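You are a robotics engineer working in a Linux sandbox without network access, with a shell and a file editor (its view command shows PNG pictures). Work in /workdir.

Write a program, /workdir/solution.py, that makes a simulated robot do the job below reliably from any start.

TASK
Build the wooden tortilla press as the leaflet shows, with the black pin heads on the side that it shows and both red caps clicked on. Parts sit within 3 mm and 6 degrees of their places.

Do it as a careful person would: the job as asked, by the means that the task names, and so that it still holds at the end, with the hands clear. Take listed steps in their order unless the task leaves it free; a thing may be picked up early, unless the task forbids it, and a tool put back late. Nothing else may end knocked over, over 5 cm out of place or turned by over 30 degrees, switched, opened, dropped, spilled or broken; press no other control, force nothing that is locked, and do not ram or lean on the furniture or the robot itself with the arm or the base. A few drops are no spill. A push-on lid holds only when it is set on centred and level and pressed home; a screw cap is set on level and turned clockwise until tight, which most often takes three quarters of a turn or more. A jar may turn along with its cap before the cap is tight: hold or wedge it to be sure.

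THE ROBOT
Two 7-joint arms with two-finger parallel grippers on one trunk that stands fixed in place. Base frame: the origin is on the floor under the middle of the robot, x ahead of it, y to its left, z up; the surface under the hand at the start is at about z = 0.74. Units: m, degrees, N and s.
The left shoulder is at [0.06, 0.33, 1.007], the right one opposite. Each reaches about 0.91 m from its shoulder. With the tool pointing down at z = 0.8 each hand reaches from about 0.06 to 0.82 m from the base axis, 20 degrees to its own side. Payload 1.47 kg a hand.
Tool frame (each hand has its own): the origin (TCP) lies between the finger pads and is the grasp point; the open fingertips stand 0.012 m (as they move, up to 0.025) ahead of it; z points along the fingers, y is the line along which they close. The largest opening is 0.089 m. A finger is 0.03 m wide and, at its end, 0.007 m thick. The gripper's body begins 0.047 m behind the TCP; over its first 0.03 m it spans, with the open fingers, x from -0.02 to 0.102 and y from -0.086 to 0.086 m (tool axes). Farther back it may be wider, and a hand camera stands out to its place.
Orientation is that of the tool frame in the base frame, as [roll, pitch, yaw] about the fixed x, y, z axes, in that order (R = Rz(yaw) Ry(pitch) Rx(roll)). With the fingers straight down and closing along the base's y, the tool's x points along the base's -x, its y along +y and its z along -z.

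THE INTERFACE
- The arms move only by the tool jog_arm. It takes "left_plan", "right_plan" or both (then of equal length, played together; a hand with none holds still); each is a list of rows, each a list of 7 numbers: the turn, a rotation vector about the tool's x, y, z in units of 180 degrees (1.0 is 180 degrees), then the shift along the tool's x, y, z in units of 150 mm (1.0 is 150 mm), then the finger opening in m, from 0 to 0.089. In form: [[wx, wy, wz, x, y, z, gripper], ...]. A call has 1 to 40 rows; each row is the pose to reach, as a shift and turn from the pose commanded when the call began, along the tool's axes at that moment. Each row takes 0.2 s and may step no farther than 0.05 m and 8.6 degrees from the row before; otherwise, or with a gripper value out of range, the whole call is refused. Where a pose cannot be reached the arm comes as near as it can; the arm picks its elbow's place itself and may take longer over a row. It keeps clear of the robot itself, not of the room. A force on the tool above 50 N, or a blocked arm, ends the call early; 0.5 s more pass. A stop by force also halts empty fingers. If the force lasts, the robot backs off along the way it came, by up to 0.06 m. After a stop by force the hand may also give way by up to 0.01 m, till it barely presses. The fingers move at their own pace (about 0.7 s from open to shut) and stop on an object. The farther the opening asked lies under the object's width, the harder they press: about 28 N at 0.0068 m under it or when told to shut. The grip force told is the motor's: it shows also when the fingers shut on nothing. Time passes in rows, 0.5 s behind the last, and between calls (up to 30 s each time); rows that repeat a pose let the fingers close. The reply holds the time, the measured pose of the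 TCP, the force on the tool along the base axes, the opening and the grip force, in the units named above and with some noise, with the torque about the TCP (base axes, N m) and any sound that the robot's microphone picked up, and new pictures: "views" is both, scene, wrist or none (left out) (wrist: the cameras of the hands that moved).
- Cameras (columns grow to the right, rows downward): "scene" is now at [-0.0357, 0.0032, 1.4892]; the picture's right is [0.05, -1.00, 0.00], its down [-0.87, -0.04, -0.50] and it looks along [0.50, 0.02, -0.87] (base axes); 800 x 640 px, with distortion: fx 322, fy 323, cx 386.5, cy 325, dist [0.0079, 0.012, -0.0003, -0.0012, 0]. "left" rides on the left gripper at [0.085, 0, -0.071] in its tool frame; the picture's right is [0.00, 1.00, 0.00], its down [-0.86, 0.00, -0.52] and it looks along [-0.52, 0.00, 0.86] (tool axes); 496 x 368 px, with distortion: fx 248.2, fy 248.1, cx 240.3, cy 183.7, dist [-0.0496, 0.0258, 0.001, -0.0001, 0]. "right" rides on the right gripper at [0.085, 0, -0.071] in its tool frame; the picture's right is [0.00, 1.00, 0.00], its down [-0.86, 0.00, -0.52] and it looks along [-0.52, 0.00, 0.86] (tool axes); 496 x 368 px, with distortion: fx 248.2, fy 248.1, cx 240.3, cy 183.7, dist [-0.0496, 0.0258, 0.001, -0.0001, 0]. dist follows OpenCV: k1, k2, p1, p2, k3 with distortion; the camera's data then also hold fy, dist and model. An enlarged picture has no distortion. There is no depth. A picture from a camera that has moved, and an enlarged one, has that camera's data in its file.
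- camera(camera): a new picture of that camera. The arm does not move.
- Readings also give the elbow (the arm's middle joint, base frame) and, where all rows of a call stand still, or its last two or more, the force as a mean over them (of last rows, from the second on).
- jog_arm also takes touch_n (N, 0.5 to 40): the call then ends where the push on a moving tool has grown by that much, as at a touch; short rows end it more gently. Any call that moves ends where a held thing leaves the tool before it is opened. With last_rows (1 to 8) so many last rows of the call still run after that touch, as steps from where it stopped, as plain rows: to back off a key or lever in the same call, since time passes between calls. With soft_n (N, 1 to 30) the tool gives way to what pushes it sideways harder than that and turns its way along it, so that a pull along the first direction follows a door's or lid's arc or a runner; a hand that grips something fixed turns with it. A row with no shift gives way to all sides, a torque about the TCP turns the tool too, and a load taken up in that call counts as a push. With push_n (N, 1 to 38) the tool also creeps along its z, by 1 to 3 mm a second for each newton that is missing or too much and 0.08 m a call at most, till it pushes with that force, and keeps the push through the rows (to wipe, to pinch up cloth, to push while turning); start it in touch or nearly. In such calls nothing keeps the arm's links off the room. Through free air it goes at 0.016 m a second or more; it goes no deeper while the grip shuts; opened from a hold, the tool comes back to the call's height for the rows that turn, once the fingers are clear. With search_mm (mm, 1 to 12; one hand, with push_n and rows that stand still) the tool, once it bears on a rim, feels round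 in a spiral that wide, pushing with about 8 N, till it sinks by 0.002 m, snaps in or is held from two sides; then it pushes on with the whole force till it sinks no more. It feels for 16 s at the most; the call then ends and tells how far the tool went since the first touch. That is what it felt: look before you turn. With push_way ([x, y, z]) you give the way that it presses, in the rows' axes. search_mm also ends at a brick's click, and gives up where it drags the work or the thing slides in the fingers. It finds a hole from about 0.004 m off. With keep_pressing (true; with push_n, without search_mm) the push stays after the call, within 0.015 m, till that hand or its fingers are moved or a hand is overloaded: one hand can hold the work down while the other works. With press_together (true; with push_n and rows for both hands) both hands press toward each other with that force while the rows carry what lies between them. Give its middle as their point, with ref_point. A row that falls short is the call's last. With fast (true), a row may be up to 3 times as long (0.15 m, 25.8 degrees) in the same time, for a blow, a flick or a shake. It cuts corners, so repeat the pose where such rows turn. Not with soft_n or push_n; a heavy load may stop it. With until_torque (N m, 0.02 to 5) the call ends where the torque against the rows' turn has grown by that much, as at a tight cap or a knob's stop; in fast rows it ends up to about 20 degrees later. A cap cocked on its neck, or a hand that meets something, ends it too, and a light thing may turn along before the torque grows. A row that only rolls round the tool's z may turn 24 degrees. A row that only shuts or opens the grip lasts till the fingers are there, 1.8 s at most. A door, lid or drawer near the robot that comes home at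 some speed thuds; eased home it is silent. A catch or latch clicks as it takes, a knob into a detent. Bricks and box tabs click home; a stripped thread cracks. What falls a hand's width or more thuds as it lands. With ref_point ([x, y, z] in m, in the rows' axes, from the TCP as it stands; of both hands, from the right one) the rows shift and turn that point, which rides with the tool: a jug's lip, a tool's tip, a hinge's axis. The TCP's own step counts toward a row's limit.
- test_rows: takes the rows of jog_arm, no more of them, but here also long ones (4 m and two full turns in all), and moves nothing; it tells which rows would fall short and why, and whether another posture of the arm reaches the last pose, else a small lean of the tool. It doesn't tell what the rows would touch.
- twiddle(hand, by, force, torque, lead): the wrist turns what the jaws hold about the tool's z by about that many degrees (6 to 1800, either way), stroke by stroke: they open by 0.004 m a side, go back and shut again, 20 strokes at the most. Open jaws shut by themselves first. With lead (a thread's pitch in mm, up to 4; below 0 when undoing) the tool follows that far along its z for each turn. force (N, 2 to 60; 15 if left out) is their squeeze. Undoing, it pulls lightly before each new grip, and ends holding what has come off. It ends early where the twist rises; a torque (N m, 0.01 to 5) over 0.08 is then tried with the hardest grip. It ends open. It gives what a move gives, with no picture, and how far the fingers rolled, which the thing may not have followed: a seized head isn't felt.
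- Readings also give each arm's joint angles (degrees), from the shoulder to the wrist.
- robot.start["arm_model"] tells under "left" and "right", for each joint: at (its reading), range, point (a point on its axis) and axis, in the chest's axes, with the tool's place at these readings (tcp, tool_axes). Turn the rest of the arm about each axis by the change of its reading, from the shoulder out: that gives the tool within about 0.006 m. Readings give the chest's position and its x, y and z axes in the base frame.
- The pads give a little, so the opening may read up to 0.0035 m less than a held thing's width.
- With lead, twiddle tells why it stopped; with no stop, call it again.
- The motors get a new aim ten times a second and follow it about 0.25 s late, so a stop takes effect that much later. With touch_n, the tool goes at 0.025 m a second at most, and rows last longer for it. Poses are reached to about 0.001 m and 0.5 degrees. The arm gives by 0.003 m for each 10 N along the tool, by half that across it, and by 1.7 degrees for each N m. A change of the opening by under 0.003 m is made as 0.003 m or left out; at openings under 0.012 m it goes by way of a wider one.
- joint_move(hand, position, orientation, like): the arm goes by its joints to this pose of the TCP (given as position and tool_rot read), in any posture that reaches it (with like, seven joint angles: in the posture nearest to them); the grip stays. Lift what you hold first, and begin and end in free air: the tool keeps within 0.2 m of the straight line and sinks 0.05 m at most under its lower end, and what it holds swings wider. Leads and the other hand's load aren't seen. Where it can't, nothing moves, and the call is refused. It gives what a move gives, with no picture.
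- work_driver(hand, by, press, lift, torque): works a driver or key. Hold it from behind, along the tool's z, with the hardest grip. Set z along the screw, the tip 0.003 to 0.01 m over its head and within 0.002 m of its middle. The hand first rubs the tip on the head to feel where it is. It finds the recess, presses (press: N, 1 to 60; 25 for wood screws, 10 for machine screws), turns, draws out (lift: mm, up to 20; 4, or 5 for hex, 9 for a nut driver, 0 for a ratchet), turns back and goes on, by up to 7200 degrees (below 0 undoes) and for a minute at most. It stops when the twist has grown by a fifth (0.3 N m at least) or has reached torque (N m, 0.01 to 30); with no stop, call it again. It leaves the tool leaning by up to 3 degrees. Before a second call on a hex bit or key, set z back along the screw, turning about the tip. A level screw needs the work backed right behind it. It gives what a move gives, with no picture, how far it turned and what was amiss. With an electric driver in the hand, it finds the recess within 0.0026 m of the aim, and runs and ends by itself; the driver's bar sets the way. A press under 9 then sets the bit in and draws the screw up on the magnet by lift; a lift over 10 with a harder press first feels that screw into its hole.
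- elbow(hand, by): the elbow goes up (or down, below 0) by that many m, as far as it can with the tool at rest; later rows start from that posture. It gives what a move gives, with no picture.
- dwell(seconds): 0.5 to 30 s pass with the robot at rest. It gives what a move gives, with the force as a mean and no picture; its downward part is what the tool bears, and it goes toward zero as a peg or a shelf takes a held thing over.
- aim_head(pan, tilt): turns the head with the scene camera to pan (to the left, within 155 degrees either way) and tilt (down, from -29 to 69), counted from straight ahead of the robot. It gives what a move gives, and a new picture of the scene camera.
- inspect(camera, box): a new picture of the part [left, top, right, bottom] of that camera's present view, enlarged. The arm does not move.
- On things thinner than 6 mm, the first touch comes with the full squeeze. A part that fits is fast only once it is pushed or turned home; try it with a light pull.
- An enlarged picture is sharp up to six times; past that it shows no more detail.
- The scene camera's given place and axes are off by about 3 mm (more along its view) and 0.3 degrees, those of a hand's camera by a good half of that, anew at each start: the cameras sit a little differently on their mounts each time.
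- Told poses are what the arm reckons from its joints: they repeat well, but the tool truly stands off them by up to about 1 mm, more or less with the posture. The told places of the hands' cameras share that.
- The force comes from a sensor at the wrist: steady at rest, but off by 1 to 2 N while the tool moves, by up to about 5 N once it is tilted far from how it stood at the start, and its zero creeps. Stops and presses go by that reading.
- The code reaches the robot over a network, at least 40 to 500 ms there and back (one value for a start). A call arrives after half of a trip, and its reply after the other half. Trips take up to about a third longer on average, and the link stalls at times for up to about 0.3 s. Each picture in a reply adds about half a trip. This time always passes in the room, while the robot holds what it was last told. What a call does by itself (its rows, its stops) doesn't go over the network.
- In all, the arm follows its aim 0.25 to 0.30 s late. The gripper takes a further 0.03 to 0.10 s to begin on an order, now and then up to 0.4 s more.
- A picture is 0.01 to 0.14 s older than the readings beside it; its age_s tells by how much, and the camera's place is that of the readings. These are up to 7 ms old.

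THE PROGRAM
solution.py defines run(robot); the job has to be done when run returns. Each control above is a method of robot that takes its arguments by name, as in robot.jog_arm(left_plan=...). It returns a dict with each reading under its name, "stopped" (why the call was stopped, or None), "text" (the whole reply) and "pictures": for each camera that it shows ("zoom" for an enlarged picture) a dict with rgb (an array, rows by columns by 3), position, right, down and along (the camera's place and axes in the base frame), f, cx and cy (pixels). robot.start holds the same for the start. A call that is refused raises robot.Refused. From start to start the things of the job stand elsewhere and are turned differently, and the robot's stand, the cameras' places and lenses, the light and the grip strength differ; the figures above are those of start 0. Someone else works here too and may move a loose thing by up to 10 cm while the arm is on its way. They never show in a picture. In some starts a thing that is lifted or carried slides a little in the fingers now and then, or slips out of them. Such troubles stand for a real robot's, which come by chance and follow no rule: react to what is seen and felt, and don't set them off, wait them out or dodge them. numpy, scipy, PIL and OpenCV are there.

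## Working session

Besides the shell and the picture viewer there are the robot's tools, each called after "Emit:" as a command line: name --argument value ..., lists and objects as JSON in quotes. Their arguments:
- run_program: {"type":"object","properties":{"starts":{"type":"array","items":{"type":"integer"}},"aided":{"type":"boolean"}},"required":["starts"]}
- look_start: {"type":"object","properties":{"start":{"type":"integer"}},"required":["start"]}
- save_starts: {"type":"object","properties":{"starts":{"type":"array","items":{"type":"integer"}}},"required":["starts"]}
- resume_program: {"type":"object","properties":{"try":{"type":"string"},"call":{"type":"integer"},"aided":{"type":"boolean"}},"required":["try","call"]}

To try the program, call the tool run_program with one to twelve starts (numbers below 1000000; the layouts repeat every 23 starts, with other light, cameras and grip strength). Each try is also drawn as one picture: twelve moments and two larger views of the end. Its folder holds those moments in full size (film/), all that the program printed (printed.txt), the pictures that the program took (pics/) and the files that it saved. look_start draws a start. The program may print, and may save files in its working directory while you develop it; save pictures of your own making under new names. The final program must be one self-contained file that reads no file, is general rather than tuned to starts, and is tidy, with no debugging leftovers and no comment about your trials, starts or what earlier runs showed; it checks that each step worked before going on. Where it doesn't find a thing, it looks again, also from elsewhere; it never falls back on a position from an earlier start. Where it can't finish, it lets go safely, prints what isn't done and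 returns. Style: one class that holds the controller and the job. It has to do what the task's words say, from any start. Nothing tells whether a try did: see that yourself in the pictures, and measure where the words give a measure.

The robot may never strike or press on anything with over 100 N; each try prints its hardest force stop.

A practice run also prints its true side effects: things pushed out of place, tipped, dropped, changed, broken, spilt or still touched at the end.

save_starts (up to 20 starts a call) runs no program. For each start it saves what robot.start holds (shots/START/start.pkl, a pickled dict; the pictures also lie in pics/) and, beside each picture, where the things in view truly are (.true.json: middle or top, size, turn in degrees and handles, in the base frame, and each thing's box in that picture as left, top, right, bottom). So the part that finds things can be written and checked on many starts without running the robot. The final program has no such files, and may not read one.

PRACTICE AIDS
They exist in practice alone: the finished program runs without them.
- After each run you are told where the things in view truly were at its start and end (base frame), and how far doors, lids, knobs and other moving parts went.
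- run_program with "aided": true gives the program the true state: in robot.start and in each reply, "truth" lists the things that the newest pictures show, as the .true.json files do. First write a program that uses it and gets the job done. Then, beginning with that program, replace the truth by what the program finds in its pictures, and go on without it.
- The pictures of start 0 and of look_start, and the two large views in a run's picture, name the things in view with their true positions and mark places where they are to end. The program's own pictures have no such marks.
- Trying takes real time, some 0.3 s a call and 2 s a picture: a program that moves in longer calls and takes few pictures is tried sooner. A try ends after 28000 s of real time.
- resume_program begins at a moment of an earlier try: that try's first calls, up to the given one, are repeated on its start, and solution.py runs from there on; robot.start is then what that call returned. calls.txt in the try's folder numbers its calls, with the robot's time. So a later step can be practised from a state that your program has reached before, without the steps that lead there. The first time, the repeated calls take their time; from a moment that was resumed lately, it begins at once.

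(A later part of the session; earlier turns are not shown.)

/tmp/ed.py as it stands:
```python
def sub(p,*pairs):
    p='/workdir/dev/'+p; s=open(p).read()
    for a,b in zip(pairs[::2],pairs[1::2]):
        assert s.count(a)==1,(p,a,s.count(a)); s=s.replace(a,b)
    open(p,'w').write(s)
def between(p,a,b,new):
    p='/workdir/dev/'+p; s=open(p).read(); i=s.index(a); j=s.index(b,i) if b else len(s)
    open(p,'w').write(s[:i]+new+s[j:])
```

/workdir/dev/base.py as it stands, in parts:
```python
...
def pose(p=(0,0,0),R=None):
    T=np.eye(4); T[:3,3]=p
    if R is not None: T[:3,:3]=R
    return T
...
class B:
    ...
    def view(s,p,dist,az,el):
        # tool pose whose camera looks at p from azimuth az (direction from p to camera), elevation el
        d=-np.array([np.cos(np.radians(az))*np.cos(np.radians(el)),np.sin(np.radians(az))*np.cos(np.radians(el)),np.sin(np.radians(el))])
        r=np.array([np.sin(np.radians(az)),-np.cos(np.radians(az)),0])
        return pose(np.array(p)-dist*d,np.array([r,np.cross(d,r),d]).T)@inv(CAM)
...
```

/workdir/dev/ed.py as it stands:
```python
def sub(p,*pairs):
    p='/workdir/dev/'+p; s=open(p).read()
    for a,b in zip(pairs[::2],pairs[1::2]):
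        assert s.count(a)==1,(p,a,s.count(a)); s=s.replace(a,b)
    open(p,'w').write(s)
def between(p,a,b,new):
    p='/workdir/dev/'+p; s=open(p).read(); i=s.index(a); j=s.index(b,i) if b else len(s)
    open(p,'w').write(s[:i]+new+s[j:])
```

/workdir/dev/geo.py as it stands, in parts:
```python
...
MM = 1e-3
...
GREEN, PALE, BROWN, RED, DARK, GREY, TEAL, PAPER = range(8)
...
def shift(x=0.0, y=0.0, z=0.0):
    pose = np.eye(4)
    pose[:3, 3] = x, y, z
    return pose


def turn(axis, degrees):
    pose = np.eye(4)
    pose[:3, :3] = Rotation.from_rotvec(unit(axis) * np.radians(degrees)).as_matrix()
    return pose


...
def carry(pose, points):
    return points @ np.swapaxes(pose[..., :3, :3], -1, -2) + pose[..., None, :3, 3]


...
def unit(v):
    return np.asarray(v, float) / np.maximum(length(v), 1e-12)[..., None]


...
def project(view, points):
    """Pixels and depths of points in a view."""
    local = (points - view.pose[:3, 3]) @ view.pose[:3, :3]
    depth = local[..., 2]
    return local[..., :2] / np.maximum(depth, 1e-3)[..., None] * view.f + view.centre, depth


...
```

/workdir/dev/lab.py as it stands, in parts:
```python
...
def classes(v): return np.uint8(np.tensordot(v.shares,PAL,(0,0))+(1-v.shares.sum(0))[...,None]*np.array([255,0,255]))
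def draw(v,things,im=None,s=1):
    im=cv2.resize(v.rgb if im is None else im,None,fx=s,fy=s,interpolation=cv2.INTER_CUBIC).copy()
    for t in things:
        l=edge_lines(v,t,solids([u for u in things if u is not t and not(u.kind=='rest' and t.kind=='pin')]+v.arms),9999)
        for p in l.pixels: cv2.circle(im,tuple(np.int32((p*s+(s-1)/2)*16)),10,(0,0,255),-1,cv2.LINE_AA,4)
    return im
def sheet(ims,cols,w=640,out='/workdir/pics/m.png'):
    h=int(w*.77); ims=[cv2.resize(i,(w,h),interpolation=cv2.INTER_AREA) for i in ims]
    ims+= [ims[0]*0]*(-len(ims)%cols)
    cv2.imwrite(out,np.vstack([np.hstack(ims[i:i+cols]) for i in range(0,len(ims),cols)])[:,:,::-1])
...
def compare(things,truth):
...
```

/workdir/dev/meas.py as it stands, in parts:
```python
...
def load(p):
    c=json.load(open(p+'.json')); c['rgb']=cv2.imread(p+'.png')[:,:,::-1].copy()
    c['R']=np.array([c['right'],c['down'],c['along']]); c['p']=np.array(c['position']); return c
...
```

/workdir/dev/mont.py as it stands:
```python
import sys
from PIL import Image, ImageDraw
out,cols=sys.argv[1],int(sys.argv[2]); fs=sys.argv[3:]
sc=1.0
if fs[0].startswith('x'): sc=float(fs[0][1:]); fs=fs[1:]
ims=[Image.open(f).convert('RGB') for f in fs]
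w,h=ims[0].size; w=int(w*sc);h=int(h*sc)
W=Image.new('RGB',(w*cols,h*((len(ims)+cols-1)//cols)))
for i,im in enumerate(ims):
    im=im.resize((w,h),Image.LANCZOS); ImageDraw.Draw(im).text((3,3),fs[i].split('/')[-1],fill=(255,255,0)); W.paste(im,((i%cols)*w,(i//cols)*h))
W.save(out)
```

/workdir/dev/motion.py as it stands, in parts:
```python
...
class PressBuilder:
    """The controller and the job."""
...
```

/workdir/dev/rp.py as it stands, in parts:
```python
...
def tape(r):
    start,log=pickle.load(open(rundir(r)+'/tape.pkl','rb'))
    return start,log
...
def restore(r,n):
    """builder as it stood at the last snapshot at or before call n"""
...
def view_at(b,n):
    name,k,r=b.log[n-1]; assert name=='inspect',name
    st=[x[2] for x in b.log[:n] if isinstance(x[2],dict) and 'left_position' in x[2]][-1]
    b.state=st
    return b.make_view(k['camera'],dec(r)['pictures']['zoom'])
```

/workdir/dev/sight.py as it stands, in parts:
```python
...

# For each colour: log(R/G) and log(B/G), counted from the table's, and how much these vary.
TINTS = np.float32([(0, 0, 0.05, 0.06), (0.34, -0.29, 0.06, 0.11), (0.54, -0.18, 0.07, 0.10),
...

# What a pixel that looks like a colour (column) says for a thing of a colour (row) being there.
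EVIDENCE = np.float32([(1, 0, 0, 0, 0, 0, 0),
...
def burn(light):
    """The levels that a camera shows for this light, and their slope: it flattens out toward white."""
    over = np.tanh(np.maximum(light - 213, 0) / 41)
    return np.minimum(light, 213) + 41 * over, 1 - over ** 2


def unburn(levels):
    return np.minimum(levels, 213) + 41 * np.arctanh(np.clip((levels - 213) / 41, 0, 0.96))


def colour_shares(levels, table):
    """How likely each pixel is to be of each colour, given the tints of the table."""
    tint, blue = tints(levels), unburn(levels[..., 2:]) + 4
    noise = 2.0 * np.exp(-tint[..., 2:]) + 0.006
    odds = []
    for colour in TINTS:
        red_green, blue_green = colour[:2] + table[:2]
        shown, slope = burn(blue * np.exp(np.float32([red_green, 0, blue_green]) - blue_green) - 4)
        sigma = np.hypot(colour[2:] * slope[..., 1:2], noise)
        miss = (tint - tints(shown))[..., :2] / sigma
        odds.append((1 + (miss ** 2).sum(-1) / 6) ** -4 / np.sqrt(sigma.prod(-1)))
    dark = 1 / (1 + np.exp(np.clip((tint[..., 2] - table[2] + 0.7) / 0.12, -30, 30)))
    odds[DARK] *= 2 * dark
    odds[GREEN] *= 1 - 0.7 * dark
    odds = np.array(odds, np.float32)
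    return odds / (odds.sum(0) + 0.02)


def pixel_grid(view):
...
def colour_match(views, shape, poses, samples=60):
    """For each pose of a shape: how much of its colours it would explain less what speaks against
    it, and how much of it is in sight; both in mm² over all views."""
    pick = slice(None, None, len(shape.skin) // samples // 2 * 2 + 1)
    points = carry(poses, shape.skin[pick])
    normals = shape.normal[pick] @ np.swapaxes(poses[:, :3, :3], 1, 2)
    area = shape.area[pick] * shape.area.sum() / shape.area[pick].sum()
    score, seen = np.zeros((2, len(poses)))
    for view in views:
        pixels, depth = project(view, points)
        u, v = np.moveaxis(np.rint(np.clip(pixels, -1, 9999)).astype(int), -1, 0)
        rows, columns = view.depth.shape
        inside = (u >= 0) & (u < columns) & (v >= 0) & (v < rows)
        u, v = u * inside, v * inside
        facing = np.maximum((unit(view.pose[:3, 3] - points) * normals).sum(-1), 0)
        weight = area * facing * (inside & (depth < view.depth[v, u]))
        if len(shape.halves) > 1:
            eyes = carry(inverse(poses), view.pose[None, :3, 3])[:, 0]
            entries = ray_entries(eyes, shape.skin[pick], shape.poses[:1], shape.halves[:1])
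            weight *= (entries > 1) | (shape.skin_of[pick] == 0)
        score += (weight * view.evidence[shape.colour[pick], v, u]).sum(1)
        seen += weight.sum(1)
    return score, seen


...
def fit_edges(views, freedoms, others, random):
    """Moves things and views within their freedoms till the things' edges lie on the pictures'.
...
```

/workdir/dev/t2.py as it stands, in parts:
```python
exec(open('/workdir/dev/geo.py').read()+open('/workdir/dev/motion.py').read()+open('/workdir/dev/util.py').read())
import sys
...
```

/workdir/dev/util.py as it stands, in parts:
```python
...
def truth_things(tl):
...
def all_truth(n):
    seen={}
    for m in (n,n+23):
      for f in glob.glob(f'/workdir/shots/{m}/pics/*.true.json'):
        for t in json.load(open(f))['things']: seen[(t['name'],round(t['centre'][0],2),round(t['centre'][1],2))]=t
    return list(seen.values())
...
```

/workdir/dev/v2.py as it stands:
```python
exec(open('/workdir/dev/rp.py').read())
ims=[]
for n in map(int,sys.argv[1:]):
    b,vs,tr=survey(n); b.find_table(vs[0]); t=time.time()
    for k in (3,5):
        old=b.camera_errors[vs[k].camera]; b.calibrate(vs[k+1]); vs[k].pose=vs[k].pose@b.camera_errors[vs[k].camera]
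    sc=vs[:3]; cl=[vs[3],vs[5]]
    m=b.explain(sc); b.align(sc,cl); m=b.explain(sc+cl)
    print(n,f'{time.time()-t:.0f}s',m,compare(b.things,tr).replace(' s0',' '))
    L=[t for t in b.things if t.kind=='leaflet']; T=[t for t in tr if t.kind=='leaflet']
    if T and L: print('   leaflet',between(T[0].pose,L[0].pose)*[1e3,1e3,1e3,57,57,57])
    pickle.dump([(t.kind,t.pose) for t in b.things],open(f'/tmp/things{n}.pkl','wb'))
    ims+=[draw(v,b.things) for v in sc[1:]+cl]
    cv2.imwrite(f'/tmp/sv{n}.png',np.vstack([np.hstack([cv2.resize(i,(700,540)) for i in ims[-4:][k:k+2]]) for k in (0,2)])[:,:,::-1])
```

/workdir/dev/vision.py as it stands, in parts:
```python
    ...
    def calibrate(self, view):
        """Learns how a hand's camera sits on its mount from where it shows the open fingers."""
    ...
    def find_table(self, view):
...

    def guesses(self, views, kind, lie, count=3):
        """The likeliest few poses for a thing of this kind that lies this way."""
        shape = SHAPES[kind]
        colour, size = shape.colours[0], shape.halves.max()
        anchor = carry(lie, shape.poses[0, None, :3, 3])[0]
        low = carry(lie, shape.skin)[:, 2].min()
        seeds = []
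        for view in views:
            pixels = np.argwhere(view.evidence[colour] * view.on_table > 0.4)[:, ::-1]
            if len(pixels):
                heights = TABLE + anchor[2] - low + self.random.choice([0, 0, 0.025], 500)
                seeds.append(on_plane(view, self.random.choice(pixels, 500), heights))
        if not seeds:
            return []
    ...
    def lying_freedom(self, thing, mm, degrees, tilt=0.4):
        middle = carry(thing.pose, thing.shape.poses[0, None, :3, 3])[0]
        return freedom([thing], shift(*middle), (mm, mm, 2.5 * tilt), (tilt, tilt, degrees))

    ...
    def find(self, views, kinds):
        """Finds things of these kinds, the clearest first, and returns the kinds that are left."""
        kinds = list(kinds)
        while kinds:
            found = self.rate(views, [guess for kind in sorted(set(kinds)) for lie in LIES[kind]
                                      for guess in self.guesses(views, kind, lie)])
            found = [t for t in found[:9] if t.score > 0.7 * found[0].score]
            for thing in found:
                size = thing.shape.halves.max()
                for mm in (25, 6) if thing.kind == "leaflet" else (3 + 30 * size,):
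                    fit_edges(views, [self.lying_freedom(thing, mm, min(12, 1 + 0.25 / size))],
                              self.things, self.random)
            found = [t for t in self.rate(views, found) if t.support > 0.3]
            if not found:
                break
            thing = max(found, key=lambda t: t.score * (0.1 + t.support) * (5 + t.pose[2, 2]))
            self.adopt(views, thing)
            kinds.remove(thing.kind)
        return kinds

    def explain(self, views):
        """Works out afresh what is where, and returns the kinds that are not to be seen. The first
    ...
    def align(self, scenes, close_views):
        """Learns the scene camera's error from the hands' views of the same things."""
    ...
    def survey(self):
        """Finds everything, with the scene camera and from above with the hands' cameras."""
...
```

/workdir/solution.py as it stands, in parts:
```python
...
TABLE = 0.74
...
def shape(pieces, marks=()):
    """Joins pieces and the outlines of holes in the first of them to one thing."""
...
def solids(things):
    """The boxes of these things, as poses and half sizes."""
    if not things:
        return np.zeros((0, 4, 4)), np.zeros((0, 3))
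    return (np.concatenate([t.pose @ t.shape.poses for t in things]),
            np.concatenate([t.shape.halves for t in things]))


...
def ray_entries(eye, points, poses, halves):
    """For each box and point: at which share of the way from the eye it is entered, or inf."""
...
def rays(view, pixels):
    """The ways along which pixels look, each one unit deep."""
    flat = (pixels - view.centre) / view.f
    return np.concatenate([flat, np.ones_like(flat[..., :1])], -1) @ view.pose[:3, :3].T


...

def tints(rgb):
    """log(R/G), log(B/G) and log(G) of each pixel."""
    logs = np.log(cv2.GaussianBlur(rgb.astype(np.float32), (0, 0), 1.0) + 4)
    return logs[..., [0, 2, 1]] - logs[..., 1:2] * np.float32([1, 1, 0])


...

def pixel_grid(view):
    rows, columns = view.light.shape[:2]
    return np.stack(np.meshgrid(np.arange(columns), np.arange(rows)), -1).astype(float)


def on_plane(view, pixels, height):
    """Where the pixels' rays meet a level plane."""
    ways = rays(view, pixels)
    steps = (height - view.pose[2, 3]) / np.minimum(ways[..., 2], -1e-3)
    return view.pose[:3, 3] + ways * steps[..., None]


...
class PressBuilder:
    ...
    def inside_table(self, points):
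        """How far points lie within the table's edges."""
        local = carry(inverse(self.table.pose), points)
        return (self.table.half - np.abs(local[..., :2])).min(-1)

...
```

View /workdir/pics/m.png

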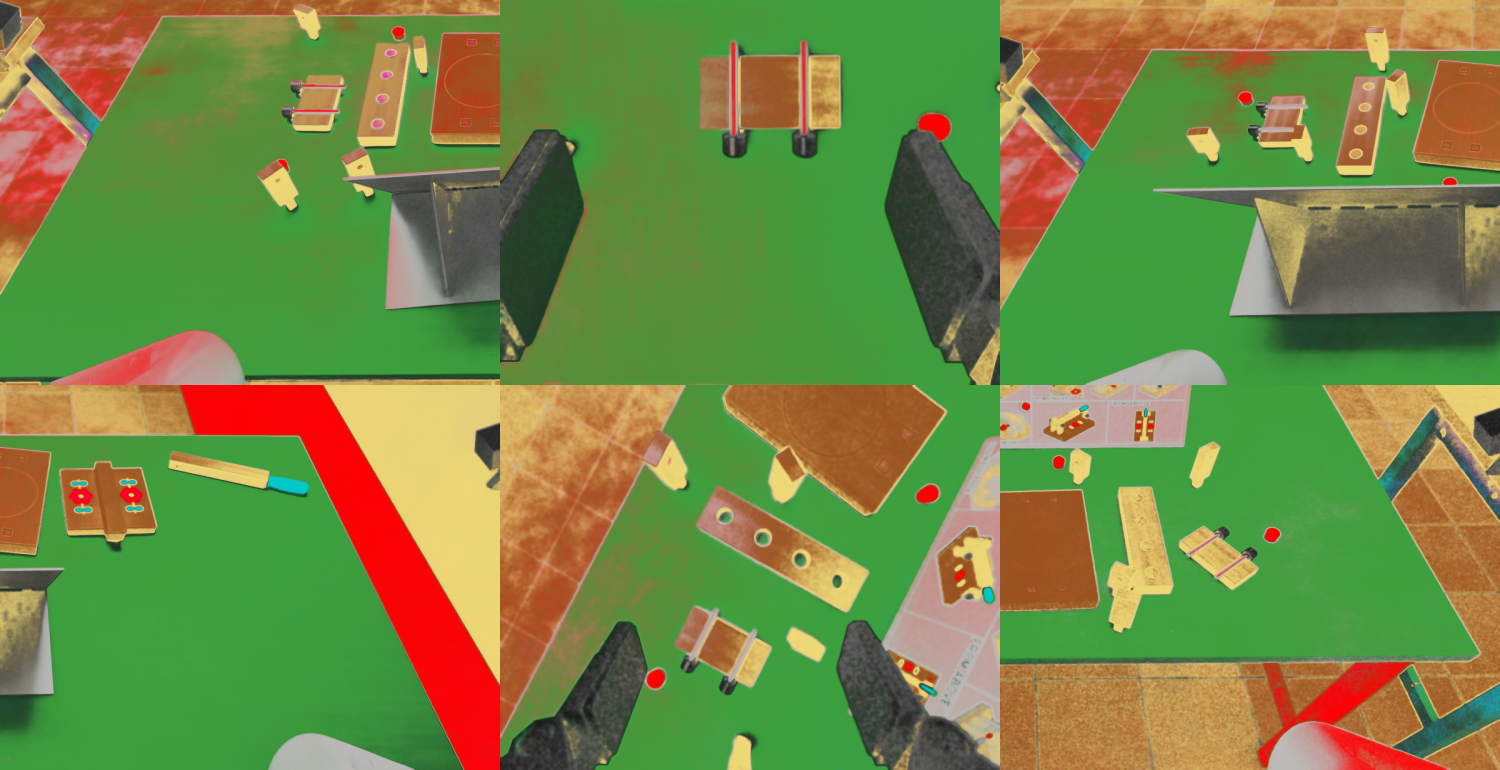

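```bash
cd /workdir/dev && cat > /tmp/e.py <<'E'
from ed import *
sub('sight.py','''    odds = np.array(odds, np.float32)
''','''    odds = np.array(odds, np.float32)
    odds[[BROWN, RED]] *= np.clip((228 - levels[..., 1]) / 25, 0.01, 1)
''')
E
python3 /tmp/e.py; cat > v5.py <<'E'
# detector on the first survey of run tapes
exec(open('/workdir/dev/rp.py').read())
for r in sys.argv[1:]:
    n=int(r.split('start')[1]); start,log=tape(r); b=PressBuilder(Record(start=start)); b.log=log
    idx=[i+1 for i,x in enumerate(log) if x[0]=='inspect']
    first=next(i for i in idx if log[i-1][1]['camera']!='scene')
    sc=[view_at(b,i) for i in idx if i<first][-3:]; cl=[]
    hs=[i for i in idx if i>=first][:4]
    for a,c in (hs[:2],hs[2:]):
        b.calibrate(view_at(b,a)); cl.append(view_at(b,c))
    b.find_table(sc[0]); t=time.time()
    m0=b.explain(sc); b.align(sc,cl); m=b.explain(sc+cl)
    tr=truth_things(all_truth(n%23))
    print(r,f'{time.time()-t:.0f}s',m0,m,compare(b.things,tr).replace(' s0',' '))
    cv2.imwrite(f'/tmp/sv{n}.png',np.vstack([np.hstack([cv2.resize(draw(v,b.things),(700,540)) for v in (sc[1:]+cl)[k:k+2]]) for k in (0,2)])[:,:,::-1])
E
(python3 v2.py 0 1 2 4 5 6 10 11 19 20 21 > /tmp/o1 2>&1 &  python3 v5.py 013_start{1,4,6,10,11,12} 011_start0 > /tmp/o2 2>&1; wait); cat /tmp/o1 /tmp/o2 | grep -v '^   leaflet'
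```

```text
0 30s [] boa 2/0 .81; sho 1/1 .74; sho 1/0 .64; tal 1/1 .78; tal 1/0 .65; lid 1/0 .74; lev 2/1 .78; pin 2/2 .58; pin 3/2 .57; cap 1/0 .80; cap 2/0 .76; blo 1/0 .76; res 2/0 .86; lea 9/0 .74
1 31s ['block', 'rest', 'short post', 'cap'] boa 1/1 .79; sho 237/54 .68 BAD; sho 1/1 .68; tal 2/2 .74; tal 2/1 .75; lid 1/1 .74; lev 1/1 .69; pin 4/1 .55; pin 4/1 .56; cap 1/0 .75; cap 358/0 .75 BAD; lea 6/1 .68; rest:MISSING; block:MISSING
2 31s ['block', 'short post', 'short post'] boa 1/0 .79; short post:MISSING; short post:MISSING; tal 1/0 .83; tal 1/1 .70; lid 0/0 .69; lev 0/1 .69; pin 0/1 .58; pin 1/2 .58; cap 1/0 .75; cap 2/0 .76; lea 4/0 .75
4 34s [] boa 1/1 .86; sho 1/1 .85; sho 1/0 .81; tal 1/1 .80; tal 1/1 .81; lid 1/0 .70; lev 3/0 .64; pin 1/2 .65; pin 1/2 .65; cap 1/0 .79; cap 1/0 .83; lea 7/1 .70; res 1/1 .80; blo 1/0 .85
5 34s ['block'] boa 2/1 .76; sho 2/1 .74; sho 2/1 .72; tal 2/0 .65; tal 3/2 .70; lid 2/1 .62; lev 3/0 .79; pin 3/1 .56; pin 3/2 .57; cap 2/0 .67; cap 2/0 .60
6 36s [] boa 1/0 .85; sho 1/0 .73; sho 1/0 .66; tal 1/1 .76; tal 1/2 .74; lid 1/0 .79; lev 2/1 .56; pin 1/2 .60; pin 1/2 .57; cap 1/0 .73; cap 1/0 .85; res 1/1 .77; blo 0/0 .71
10 36s [] boa 1/0 .82; sho 1/1 .73; sho 1/1 .71; tal 1/0 .67; tal 17/89 .71 BAD; lid 1/0 .77; lev 1/1 .79; pin 1/1 .60; pin 2/1 .59; cap 1/0 .75; cap 1/0 .79; res 2/0 .81; blo 1/0 .84
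11 25s [] boa 1/0 .83; sho 17/86 .76 BAD; sho 1/1 .78; tal 1/1 .76; tal 1/0 .74; lid 1/0 .77; lev 1/1 .68; pin 1/1 .57; pin 1/1 .57; cap 1/0 .79; cap 1/0 .81; blo 1/0 .79; res 2/0 .87; lea 33/180 .49 BAD
19 24s [] boa 2/0 .81; sho 2/0 .77; sho 2/1 .61; tal 2/1 .65; tal 2/0 .66; lid 1/0 .71; lev 2/0 .64; pin 1/1 .58; pin 2/0 .58; cap 3/0 .74; cap 2/0 .80; lea 6/0 .72; res 2/0 .67; blo 78/0 .33 BAD
20 27s [] boa 1/0 .86; sho 1/1 .70; sho 1/0 .76; tal 1/1 .76; tal 1/0 .74; lid 1/0 .73; lev 1/1 .70; pin 0/2 .55; pin 1/1 .55; cap 2/0 .79; cap 0/0 .62; res 1/1 .82; blo 0/0 .77
21 24s [] boa 1/1 .85; sho 25/179 .58 BAD; sho 0/1 .66; tal 0/2 .74; tal 0/0 .67; lid 1/0 .73; lev 1/1 .70; pin 60/2 .56 BAD; pin 1/2 .56; cap 1/0 .78; cap 1/0 .79; blo 1/0 .67; res 1/0 .58
013_start1 29s ['lever', 'cap', 'cap'] [] boa 1/0 .77; sho 1/2 .73; sho 1/0 .72; tal 2/1 .73; tal 2/1 .76; lid 2/1 .72; lev 1/1 .67; pin 1/1 .55; pin 1/1 .55; cap 2/0 .70; cap 2/0 .72; lea 7/1 .66; res 2/0 .61; blo 2/0 .64
013_start4 31s ['pin', 'pin'] [] boa 1/1 .86; sho 1/1 .83; sho 1/0 .82; tal 1/1 .75; tal 1/1 .80; lid 1/0 .72; lev 3/0 .61; pin 1/2 .66; pin 2/0 .67; cap 2/0 .81; cap 1/0 .84; lea 6/1 .67; res 0/1 .69; blo 1/0 .76
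013_start6 33s [] [] boa 1/0 .87; sho 1/0 .75; sho 1/0 .67; tal 1/0 .77; tal 1/0 .75; lid 1/0 .80; lev 2/1 .56; pin 1/1 .61; pin 1/2 .59; cap 1/0 .75; cap 1/0 .82; res 0/1 .80; blo 0/0 .72
013_start10 30s [] [] boa 1/0 .84; sho 1/0 .75; sho 1/1 .73; tal 1/1 .69; tal 17/89 .72 BAD; lid 1/0 .77; lev 1/1 .79; pin 1/1 .60; pin 2/1 .58; cap 1/0 .76; cap 1/0 .82; res 2/0 .83; blo 1/0 .86
013_start11 33s [] [] boa 1/0 .84; sho 17/86 .77 BAD; sho 1/1 .79; tal 2/0 .77; tal 1/0 .76; lid 1/0 .77; lev 1/1 .70; pin 1/1 .57; pin 0/1 .55; cap 1/0 .80; cap 1/0 .83; blo 1/0 .79; res 2/0 .87; lea 33/180 .50 BAD
013_start12 35s ['short post'] [] boa 1/0 .87; sho 2/1 .74; sho 1/1 .78; tal 1/0 .75; tal 1/0 .82; lid 1/0 .80; lev 2/1 .69; pin 1/2 .59; pin 1/2 .59; cap 2/0 .85; cap 2/0 .81; res 1/0 .84; blo 1/0 .83
011_start0 34s ['tall post'] [] boa 1/0 .83; sho 1/1 .71; sho 1/0 .66; tal 1/1 .78; tal 1/0 .65; lid 1/0 .75; lev 2/1 .78; pin 2/1 .59; pin 5/7 .57; cap 1/0 .79; cap 2/0 .77; blo 1/0 .77; res 2/0 .86; lea 8/0 .75
```

```bash
cd /workdir/dev && python3 mont.py /workdir/pics/m.png 2 x0.62 /tmp/sv11.png /tmp/sv2.png /tmp/sv19.png /tmp/sv21.png
```

```text
(no output)
```

View /workdir/pics/m.png

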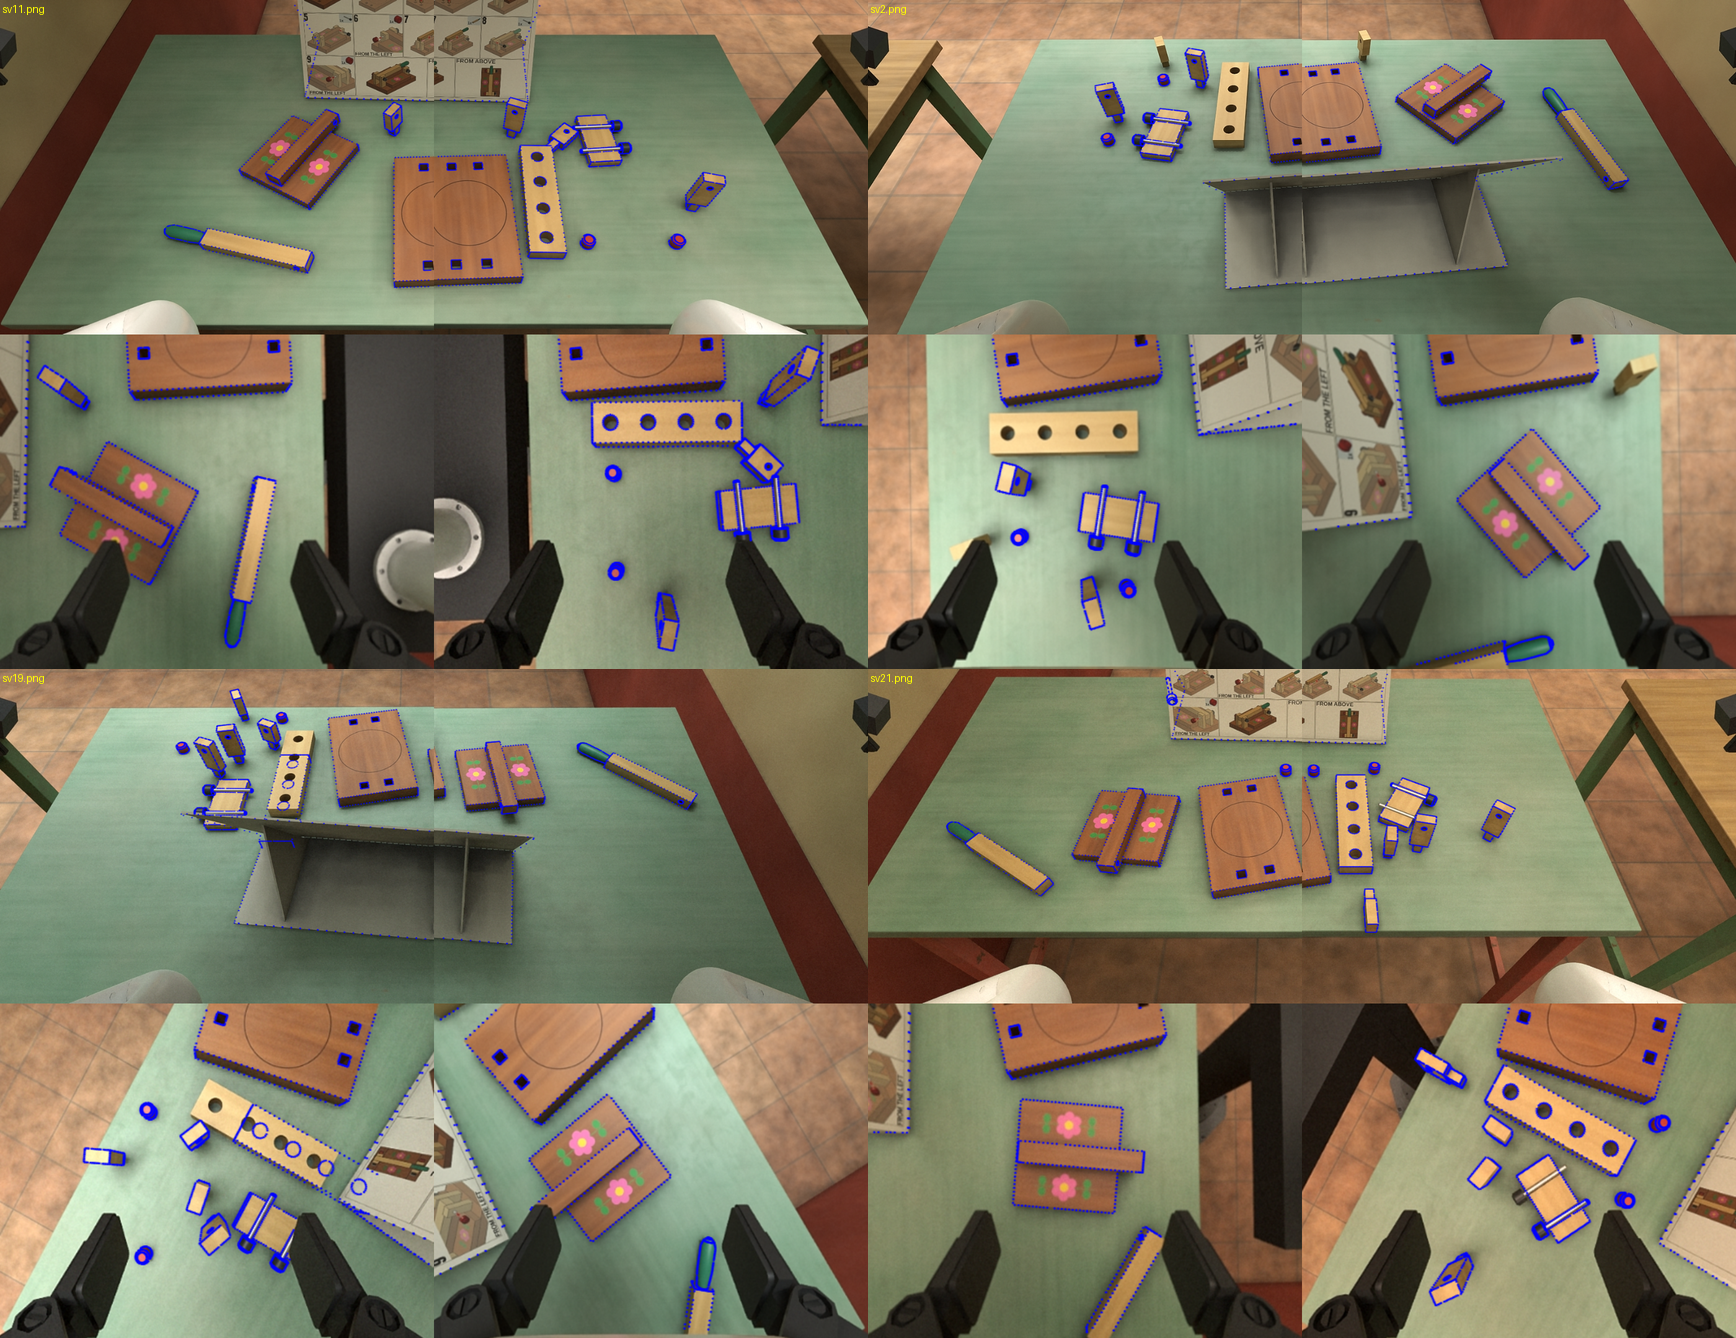

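```bash
cd /workdir/dev && cat > /tmp/a.py <<'E'
exec(open('/workdir/dev/rp.py').read())
ims=[]
def cl(b,v):
    v.shares=colour_shares(cv2.GaussianBlur(v.rgb.astype(np.float32), (0, 0), 1.0),b.table_tints[v.camera]); return classes(v)
b,vs,tr=survey(2); print(b.table_tints)
ims+=[cl(b,vs[1]),cl(b,vs[3])]
print(vs[3].rgb[100:104,200:204].mean((0,1)),vs[3].rgb[100:104,160:164].mean((0,1)),vs[3].rgb[200:204,400:404].mean((0,1)))
b,vs,tr=survey(19); print(b.table_tints)
ims+=[cl(b,vs[3])]
sheet(ims,3,450)
E
python3 /tmp/a.py
```

```text
{'scene': array([-0.133, -0.173,  5.119], dtype=float32), 'left': array([-0.127, -0.215,  5.01 ], dtype=float32), 'right': array([-0.168, -0.206,  4.975], dtype=float32)}
[87.562 67.125 35.812] [130.25  106.062  66.375] [116.188 137.75  108.438]
{'scene': array([-0.168, -0.174,  5.079], dtype=float32), 'left': array([-0.138, -0.183,  5.073], dtype=float32), 'right': array([-0.182, -0.173,  5.085], dtype=float32)}
```

View /workdir/pics/m.png

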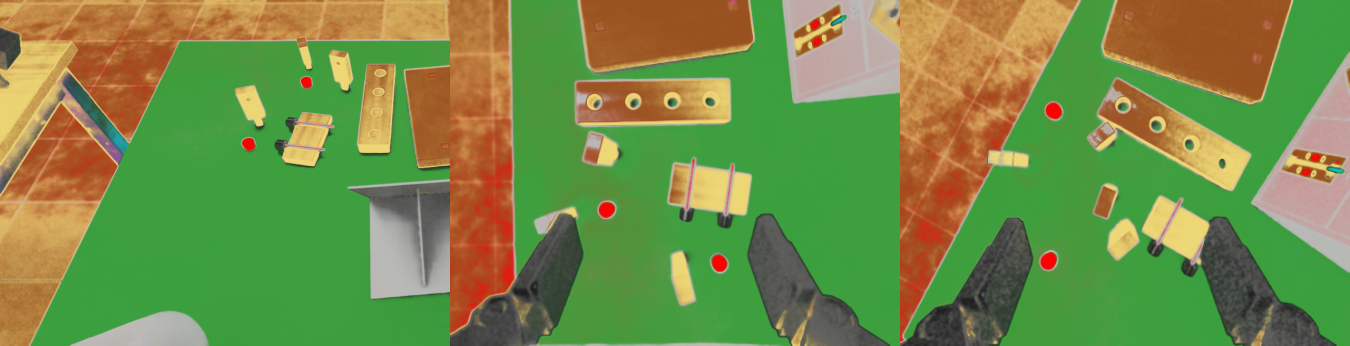

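```bash
cd /workdir/dev && cat > c2.py <<'E'
exec(open('/workdir/dev/rp.py').read())
rows=[]; rng=np.random.default_rng(0)
def harvest(b,vs,things,tag):
    for v in vs:
        lv=cv2.GaussianBlur(v.rgb.astype(np.float32),(0,0),1.0); tt=b.table_tints[v.camera]; eye=v.pose[:3,3]; H,W=lv.shape[:2]
        px=rng.uniform([2,2],[W-3,H-3],(40000,2)); 
        def label(px):
            pts=eye+rays(v,px); P,Hh=solids(things+v.arms); e=ray_entries(eye,pts,P,Hh); e[e<0]=np.inf
            col=np.concatenate([t.shape.colours for t in things]+[np.full(len(a.shape.halves),9) for a in v.arms])
            lab=np.where(e.min(0)<np.inf,col[e.argmin(0)],0)
            tab=b.inside_table(on_plane(v,px,TABLE))>0.02
            return np.where((lab==0)&~tab,9,lab)
        lab=label(px); r=3
        for d in ((r,0),(-r,0),(0,r),(0,-r)): lab[label(px+d)!=lab]=9
        for c in range(8):
            k=np.flatnonzero(lab==c)[:250]; u=np.rint(px[k]).astype(int)
            rows.extend([*l,*tt,c,tag] for l in lv[u[:,1],u[:,0]])
def good(b,vs,tr):
    b.find_table(vs[0]); b.table.half=np.minimum(b.table.half,.64)
    b.explain(vs[:3]); b.align(vs[:3],vs[3:]); b.explain(vs); return b.things
import subprocess
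src=open('/workdir/runs/013_start4/solution.py').read()
exec(src[src.index('def tints(rgb)'):src.index('def pixel_grid')].replace('tints(','otints(').replace('colour_shares','oshares'))
colour_shares=lambda lv,tt: oshares(lv,tt)
for n in map(int,sys.argv[2:]):
    b,vs,tr=survey(n); vs=vs[:3]+[vs[3],vs[5]]
    th=good(b,vs,tr); print(n,len(th),compare(th,tr).count('BAD')); harvest(b,vs[1:],[t for t in th],n)
np.save(sys.argv[1],np.array(rows))
E
python3 c2.py /tmp/ca 0 1 2 4 5 6 > /tmp/o1 2>&1 & python3 c2.py /tmp/cb 10 11 19 20 21 > /tmp/o2 2>&1; wait; cat /tmp/o1 /tmp/o2
cat > /tmp/a.py <<'E'
import numpy as np
np.set_printoptions(precision=2,suppress=True,linewidth=170)
D=np.vstack([np.load('/tmp/ca.npy'),np.load('/tmp/cb.npy')])
lg=np.log(D[:,:3]+4); a=lg[:,0]-lg[:,1]-D[:,3]; b=lg[:,2]-lg[:,1]-D[:,4]; s=lg[:,1]-D[:,5]
for c in range(8):
    m=D[:,6]==c; print('class',c,m.sum())
    for lo,hi in ((-9,-1.2),(-1.2,-.6),(-.6,-.2),(-.2,0),(0,.2),(.2,.4),(.4,9)):
        k=m&(s>lo)&(s<=hi)&(D[:,:3].max(1)<225)
        if k.sum()>25 and c<4: print('  ',lo,hi,k.sum(),np.percentile(a[k],[10,50,90]),np.percentile(b[k],[10,50,90]))
E
python3 /tmp/a.py
```

```text
0 14 0
1 13 2
2 14 0
4 14 0
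5 14 0
6 14 0
10 14 1
11 14 2
19 14 0
20 14 0
21 14 1
class 0 11000
   -1.2 -0.6 148 [-0.06 -0.01  0.01] [-0.17 -0.09 -0.05]
   -0.6 -0.2 2185 [-0.04 -0.01  0.02] [-0.06 -0.03 -0.  ]
   -0.2 0 4035 [-0.05 -0.02  0.02] [-0.04 -0.01  0.01]
   0 0.2 3569 [-0.03  0.01  0.03] [-0.01  0.01  0.03]
   0.2 0.4 729 [-0.    0.02  0.04] [0.02 0.04 0.06]
class 1 10990
   -9 -1.2 68 [0.3  0.43 0.51] [-0.63 -0.48 -0.35]
   -1.2 -0.6 1198 [0.23 0.32 0.41] [-0.45 -0.38 -0.28]
   -0.6 -0.2 1849 [0.3  0.34 0.4 ] [-0.38 -0.32 -0.26]
   -0.2 0 1679 [0.32 0.34 0.37] [-0.29 -0.27 -0.21]
   0 0.2 3241 [0.31 0.34 0.36] [-0.27 -0.23 -0.18]
   0.2 0.4 715 [0.3  0.32 0.34] [-0.21 -0.17 -0.14]
class 2 11000
   -9 -1.2 408 [0.43 0.51 0.74] [-0.51 -0.37 -0.25]
   -1.2 -0.6 895 [0.44 0.52 0.6 ] [-0.36 -0.27 -0.16]
   -0.6 -0.2 7026 [0.46 0.53 0.58] [-0.25 -0.18 -0.09]
   -0.2 0 1843 [0.43 0.48 0.53] [-0.18 -0.12 -0.06]
   0 0.2 111 [-0.32  0.46  0.52] [-0.33 -0.11 -0.04]
class 3 1527
   -9 -1.2 218 [0.79 1.03 1.13] [-0.12 -0.07 -0.02]
   -1.2 -0.6 720 [0.79 1.07 1.24] [-0.03  0.04  0.09]
   -0.6 -0.2 383 [0.4  0.8  0.96] [0.01 0.09 0.13]
   -0.2 0 48 [0.13 0.59 0.74] [0.02 0.07 0.14]
class 4 1090
class 5 452
class 6 2173
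class 7 10692
```

```bash
cd /workdir/dev && cat > c3.py <<'E'
exec(open('/workdir/dev/geo.py').read()); exec(open('/workdir/dev/sight.py').read())
from scipy.optimize import minimize
np.set_printoptions(precision=2,suppress=True,linewidth=170)
D=np.vstack([np.load('/tmp/ca.npy'),np.load('/tmp/cb.npy')]).astype(np.float32)
D=D[(D[:,6]<7)|(np.arange(len(D))%4==0)]
lv,tt,lab=D[:,:3],D[:,3:6],D[:,6].astype(int)
tint=tints(lv); light=np.log(unburn(lv)+4); shade=light[:,1]-tt[:,2]
def shares(P,g):
    noise=g[1]*np.exp(-tint[:,2:])+g[2]; odds=[]
    for a,b,sa,sb,top in P:
        rg=a+tt[:,0]; bg=b+tt[:,1]+g[0]*np.clip(shade,-1.5,.5)
        shown,slope=burn(np.exp(light[:,2:]+np.stack([rg,0*rg,bg],1)-bg[:,None])-4)
        sig=np.hypot(np.array([sa,sb])*slope[:,1:2],noise); miss=(tint-tints(shown))[:,:2]/sig
        odds.append((1+(miss**2).sum(1)/6)**-4/np.sqrt(sig.prod(1))/(1+np.exp(np.clip((shade-top)/.1,-30,30))))
    odds=np.array(odds); return odds/(odds.sum(0)+.02)
P0=np.array([(0,0,.05,.05,.6),(.34,-.24,.05,.07,1),(.52,-.125,.07,.09,.05),(1,.13,.19,.1,-.1),(.13,.2,.1,.1,-.7),(.18,.03,.05,.06,1.2),(-.55,-.05,.15,.1,0)]); g0=np.array([.13,2,.006])
w=1/np.bincount(lab)[lab]**.7
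def prob(S):
    p=S[np.minimum(lab,6),np.arange(len(lab))]
    return np.where((lab==7)|(lab==5),S[4]+S[5]+.1*S[1],p)
def loss(x):
    P=P0+x[:35].reshape(7,5)*[.05,.05,.02,.02,.2]; g=g0+x[35:]*[.03,.5,.003]
    return -(w*np.log(prob(shares(np.abs(P)*np.sign(P),g))+.05)).sum()/w.sum()+.002*(x**2).sum()
def rep(P,g):
    S=shares(P,g); burnt=lv.max(1)>235
    for c in range(8): print(c,S[:,lab==c].mean(1),S[:,(lab==c)&burnt].mean(1) if ((lab==c)&burnt).sum()>20 else '')
rep(P0,g0)
r=minimize(loss,np.zeros(38),method='L-BFGS-B',options=dict(maxiter=25,eps=1e-2)); x=r.x
P=P0+x[:35].reshape(7,5)*[.05,.05,.02,.02,.2]; g=g0+x[35:]*[.03,.5,.003]; print(P,g*[1,1,100],loss(0*x),r.fun); rep(P,g)
E
time python3 c3.py
```

```text
0 [0.96 0.   0.   0.   0.   0.03 0.  ] [0.81 0.05 0.   0.01 0.   0.09 0.  ]
1 [0.   0.92 0.05 0.   0.   0.03 0.  ] [0.02 0.77 0.12 0.   0.   0.1  0.  ]
2 [0.   0.04 0.9  0.03 0.   0.   0.  ] [0.   0.05 0.68 0.18 0.   0.03 0.  ]
3 [0.   0.   0.05 0.9  0.   0.03 0.  ] [0.   0.   0.01 0.96 0.   0.03 0.  ]
4 [0.1  0.   0.   0.01 0.75 0.13 0.  ] 
5 [0.05 0.01 0.01 0.02 0.   0.91 0.  ] 
6 [0.06 0.   0.   0.   0.01 0.   0.92] 
7 [0.02 0.06 0.1  0.02 0.07 0.73 0.  ] [0.02 0.16 0.01 0.02 0.   0.79 0.  ]
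[[ 0.   -0.02  0.03  0.04  0.6 ]
 [ 0.33 -0.23  0.04  0.06  1.  ]
 [ 0.53 -0.12  0.06  0.08 -0.04]
 [ 1.    0.14  0.19  0.1  -0.2 ]
 [ 0.14  0.19  0.1   0.1  -0.53]
 [ 0.22  0.03  0.05  0.05  1.2 ]
 [-0.54 -0.04  0.15  0.1  -0.01]] [0.16 1.76 0.59] 0.13870077945403358 0.10289233126092795
0 [0.97 0.   0.   0.   0.01 0.01 0.01] [0.83 0.05 0.   0.01 0.   0.06 0.  ]
1 [0.   0.95 0.03 0.   0.   0.02 0.  ] [0.01 0.87 0.07 0.   0.   0.05 0.  ]
2 [0.   0.03 0.91 0.03 0.   0.01 0.01] [0.   0.05 0.68 0.14 0.   0.06 0.  ]
3 [0.   0.   0.03 0.91 0.01 0.04 0.  ] [0.   0.   0.01 0.95 0.   0.03 0.  ]
4 [0.04 0.   0.   0.01 0.91 0.04 0.  ] 
5 [0.02 0.01 0.01 0.01 0.03 0.92 0.  ] 
6 [0.03 0.   0.   0.   0.01 0.   0.94] 
7 [0.   0.05 0.08 0.02 0.12 0.73 0.  ] [0.   0.16 0.   0.02 0.   0.81 0.  ]
real	0m44.011s
user	0m41.380s
sys	0m3.305s
```

```bash
cd /workdir/dev && cat > /tmp/e.py <<'E'
from ed import *
between('sight.py','# For each colour: log(R/G)','# What a pixel','''# For each colour: log(R/G) and log(B/G), how much these vary, and the highest log(G), all counted
# from the table's. Brighter light is bluer, by so much for each step in log(G).
TINTS = np.float32([(0, -0.01, 0.04, 0.045, 0.7), (0.33, -0.23, 0.045, 0.065, 1),
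                    (0.53, -0.12, 0.06, 0.08, 0), (1, 0.14, 0.19, 0.1, -0.15),
                    (0.14, 0.19, 0.1, 0.1, -0.55), (0.21, 0.03, 0.05, 0.055, 1.2),
                    (-0.54, -0.04, 0.15, 0.1, 0)])
BLUER = 0.15

''')
between('sight.py','def colour_shares','def pixel_grid','''def colour_shares(levels, table):
    """How likely each pixel is to be of each colour, given the tints of the table."""
    tint, light = tints(levels), np.log(unburn(levels) + 4)
    shade = light[..., 1:2] - table[2]
    noise = 1.8 * np.exp(-tint[..., 2:]) + 0.006
    odds = []
    for red, blue, *spreads, top in TINTS:
        blue = blue + table[1] + BLUER * np.clip(shade, -1.5, 0.5)
        gains = np.concatenate([red + table[0] - blue, -blue, 0 * blue], -1)
        shown, slope = burn(np.exp(light[..., 2:] + gains) - 4)
        sigma = np.hypot(np.float32(spreads) * slope[..., 1:2], noise)
        miss = (((tint - tints(shown))[..., :2] / sigma) ** 2).sum(-1)
        too_bright = np.exp(np.minimum(10 * (shade[..., 0] - top), 30))
        odds.append((1 + miss / 6) ** -4 / np.sqrt(sigma.prod(-1)) / (1 + too_bright))
    return np.float32(odds) / (sum(odds) + 0.02)


''')
sub('sight.py','''        weight = area * facing * (inside & (depth < view.depth[v, u]))
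''','''        nearness = (view.pose[2, 3] - TABLE) / np.maximum(view.pose[2, 3] - points[..., 2], 0.1)
        weight = area * facing * nearness ** 2 * (inside & (depth < view.depth[v, u]))
''')
sub('vision.py','''for guess in self.guesses(views, kind, lie)])
            found = [t for t in found[:9] if t.score > 0.7 * found[0].score]
''','''for guess in self.guesses(views, kind, lie)])
            found = [t for t in found[:9] if t.score > (0.4 if t.kind == "leaflet" else 0.7) * found[0].score]
''','''def guesses(self, views, kind, lie, count=3):''','''def guesses(self, views, kind, lie):''',
'''        colour, size = shape.colours[0], shape.halves.max()
''','''        colour, size = shape.colours[0], shape.halves.max()
        count = 5 if kind == "leaflet" else 3
''')
sub('v2.py',"    if T and L: print('   leaflet',between(T[0].pose,L[0].pose)*[1e3,1e3,1e3,57,57,57])\n","    print('   L',[(l.pose[:2,3],l.pose[0,0].round(2),round(float(l.support),2)) for l in L]) if not T else 0\n")
E
python3 /tmp/e.py; (python3 v2.py 0 1 2 4 5 6 10 11 19 20 21 > /tmp/o1 2>&1 &  python3 v5.py 013_start{1,4,6,10,11,12} 011_start0 > /tmp/o2 2>&1; wait); cat /tmp/o1 /tmp/o2 | sed -E 's/(sho|tal|pin|cap|lid|lev|boa) [0-3]\/[0-3] \.[5-9][0-9];? ?//g'
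```

```text
0 38s [] blo 1/0 .81; res 2/0 .87; lea 9/0 .74
1 33s ['cap'] cap 359/0 .80 BAD; lea 6/1 .70; res 2/0 .70; blo 2/0 .66
2 35s [] lea 4/0 .75
4 39s [] lea 6/1 .67; res 0/1 .86; blo 1/0 .88
5 40s [] pin 4/0 .62; 
   L [(array([0.483, 0.158]), np.float64(1.0), 0.69)]
6 42s [] res 1/1 .84; blo 0/0 .76
   L [(array([ 0.813, -0.054]), np.float64(-1.0), 0.75)]
10 34s [] tal 17/89 .73 BAD; lid 39/180 .59 BAD; res 2/0 .83; blo 1/0 .88
   L [(array([ 0.806, -0.068]), np.float64(-0.98), 0.73)]
11 20s [] sho 17/86 .77 BAD; blo 1/0 .88; res 2/0 .87; lea 8/0 .72
19 19s [] lea 6/0 .74; res 2/0 .72; blo 1/0 .85
20 21s [] res 1/1 .87; blo 0/0 .81
   L [(array([ 0.834, -0.132]), np.float64(-1.0), 0.74)]
21 23s [] sho 25/179 .73 BAD; pin 4/6 .51; blo 1/0 .87; res 0/0 .83
   L [(array([0.769, 0.055]), np.float64(-1.0), 0.75)]
013_start1 36s [] ['cap'] cap 358/0 .75 BAD; lea 7/1 .67; res 2/0 .67; blo 2/0 .68
013_start4 33s [] [] lea 6/1 .68; res 0/1 .85; blo 1/0 .90
013_start6 38s [] [] res 0/1 .86; blo 0/0 .76
013_start10 39s [] [] tal 17/89 .74 BAD; res 2/0 .82; blo 1/0 .88
013_start11 39s [] [] sho 17/86 .78 BAD; blo 1/0 .89; res 2/0 .88; lea 8/0 .76
013_start12 40s [] [] res 1/0 .88; blo 2/0 .85
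011_start0 32s [] [] lid 29/90 .42 BAD; blo 1/0 .81; res 2/0 .87; lea 8/0 .76
```

```bash
cd /workdir/dev && cat > /tmp/a.py <<'E'
exec(open('/workdir/dev/rp.py').read())
from scipy.ndimage import map_coordinates
def prof(v,T,fn,vals):
    out=[]
    for x in vals:
        p,n=fn(x); P=carry(T,p*MM); N=n@T[:3,:3].T; ok=(unit(v.pose[:3,3]-P)*N).sum(1)>.35
        px=project(v,P[ok])[0]; out.append(map_coordinates(v.light[...,0],px.T[::-1],order=1).mean())
    return np.array(out)
a=np.radians(np.arange(0,360,3))[:,None]; ring=np.cos(a)*X+np.sin(a)*Y
for run,n,flip in (('013_start4',346,0),('013_start12',350,1),('013_start12',348,1)):
    b=restore(run,n-1); v=view_at(b,n); caps=[t for t in b.things if t.kind=='cap' and abs(t.pose[2,2])<.5 and t.pose[2,3]<.76]; c=caps[0]
    if flip: c.pose=c.pose@shift(0,0,.018)@turn(Y,180)
    for _ in range(2): fit_edges([v],[b.lying_freedom(c,2,2)],[],b.random)
    print(run,n,c.support)
    z=np.arange(6,15,.5); print(np.c_[z,prof(v,c.pose,lambda z:(11*ring+z*Z,ring),z)].T.round(2))
    if flip: r=np.arange(2.5,11,.5); print(np.c_[r,prof(v,c.pose,lambda r:(r*ring,0*ring-Z),r)].T.round(2))
E
python3 /tmp/a.py
```

```text
Traceback (most recent call last):
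  File "/tmp/a.py", line 11, in <module>
    b=restore(run,n-1); v=view_at(b,n); caps=[t for t in b.things if t.kind=='cap' and abs(t.pose[2,2])<.5 and t.pose[2,3]<.76]; c=caps[0]
                                                                                                                                   ~~~~^^^
IndexError: list index out of range
```

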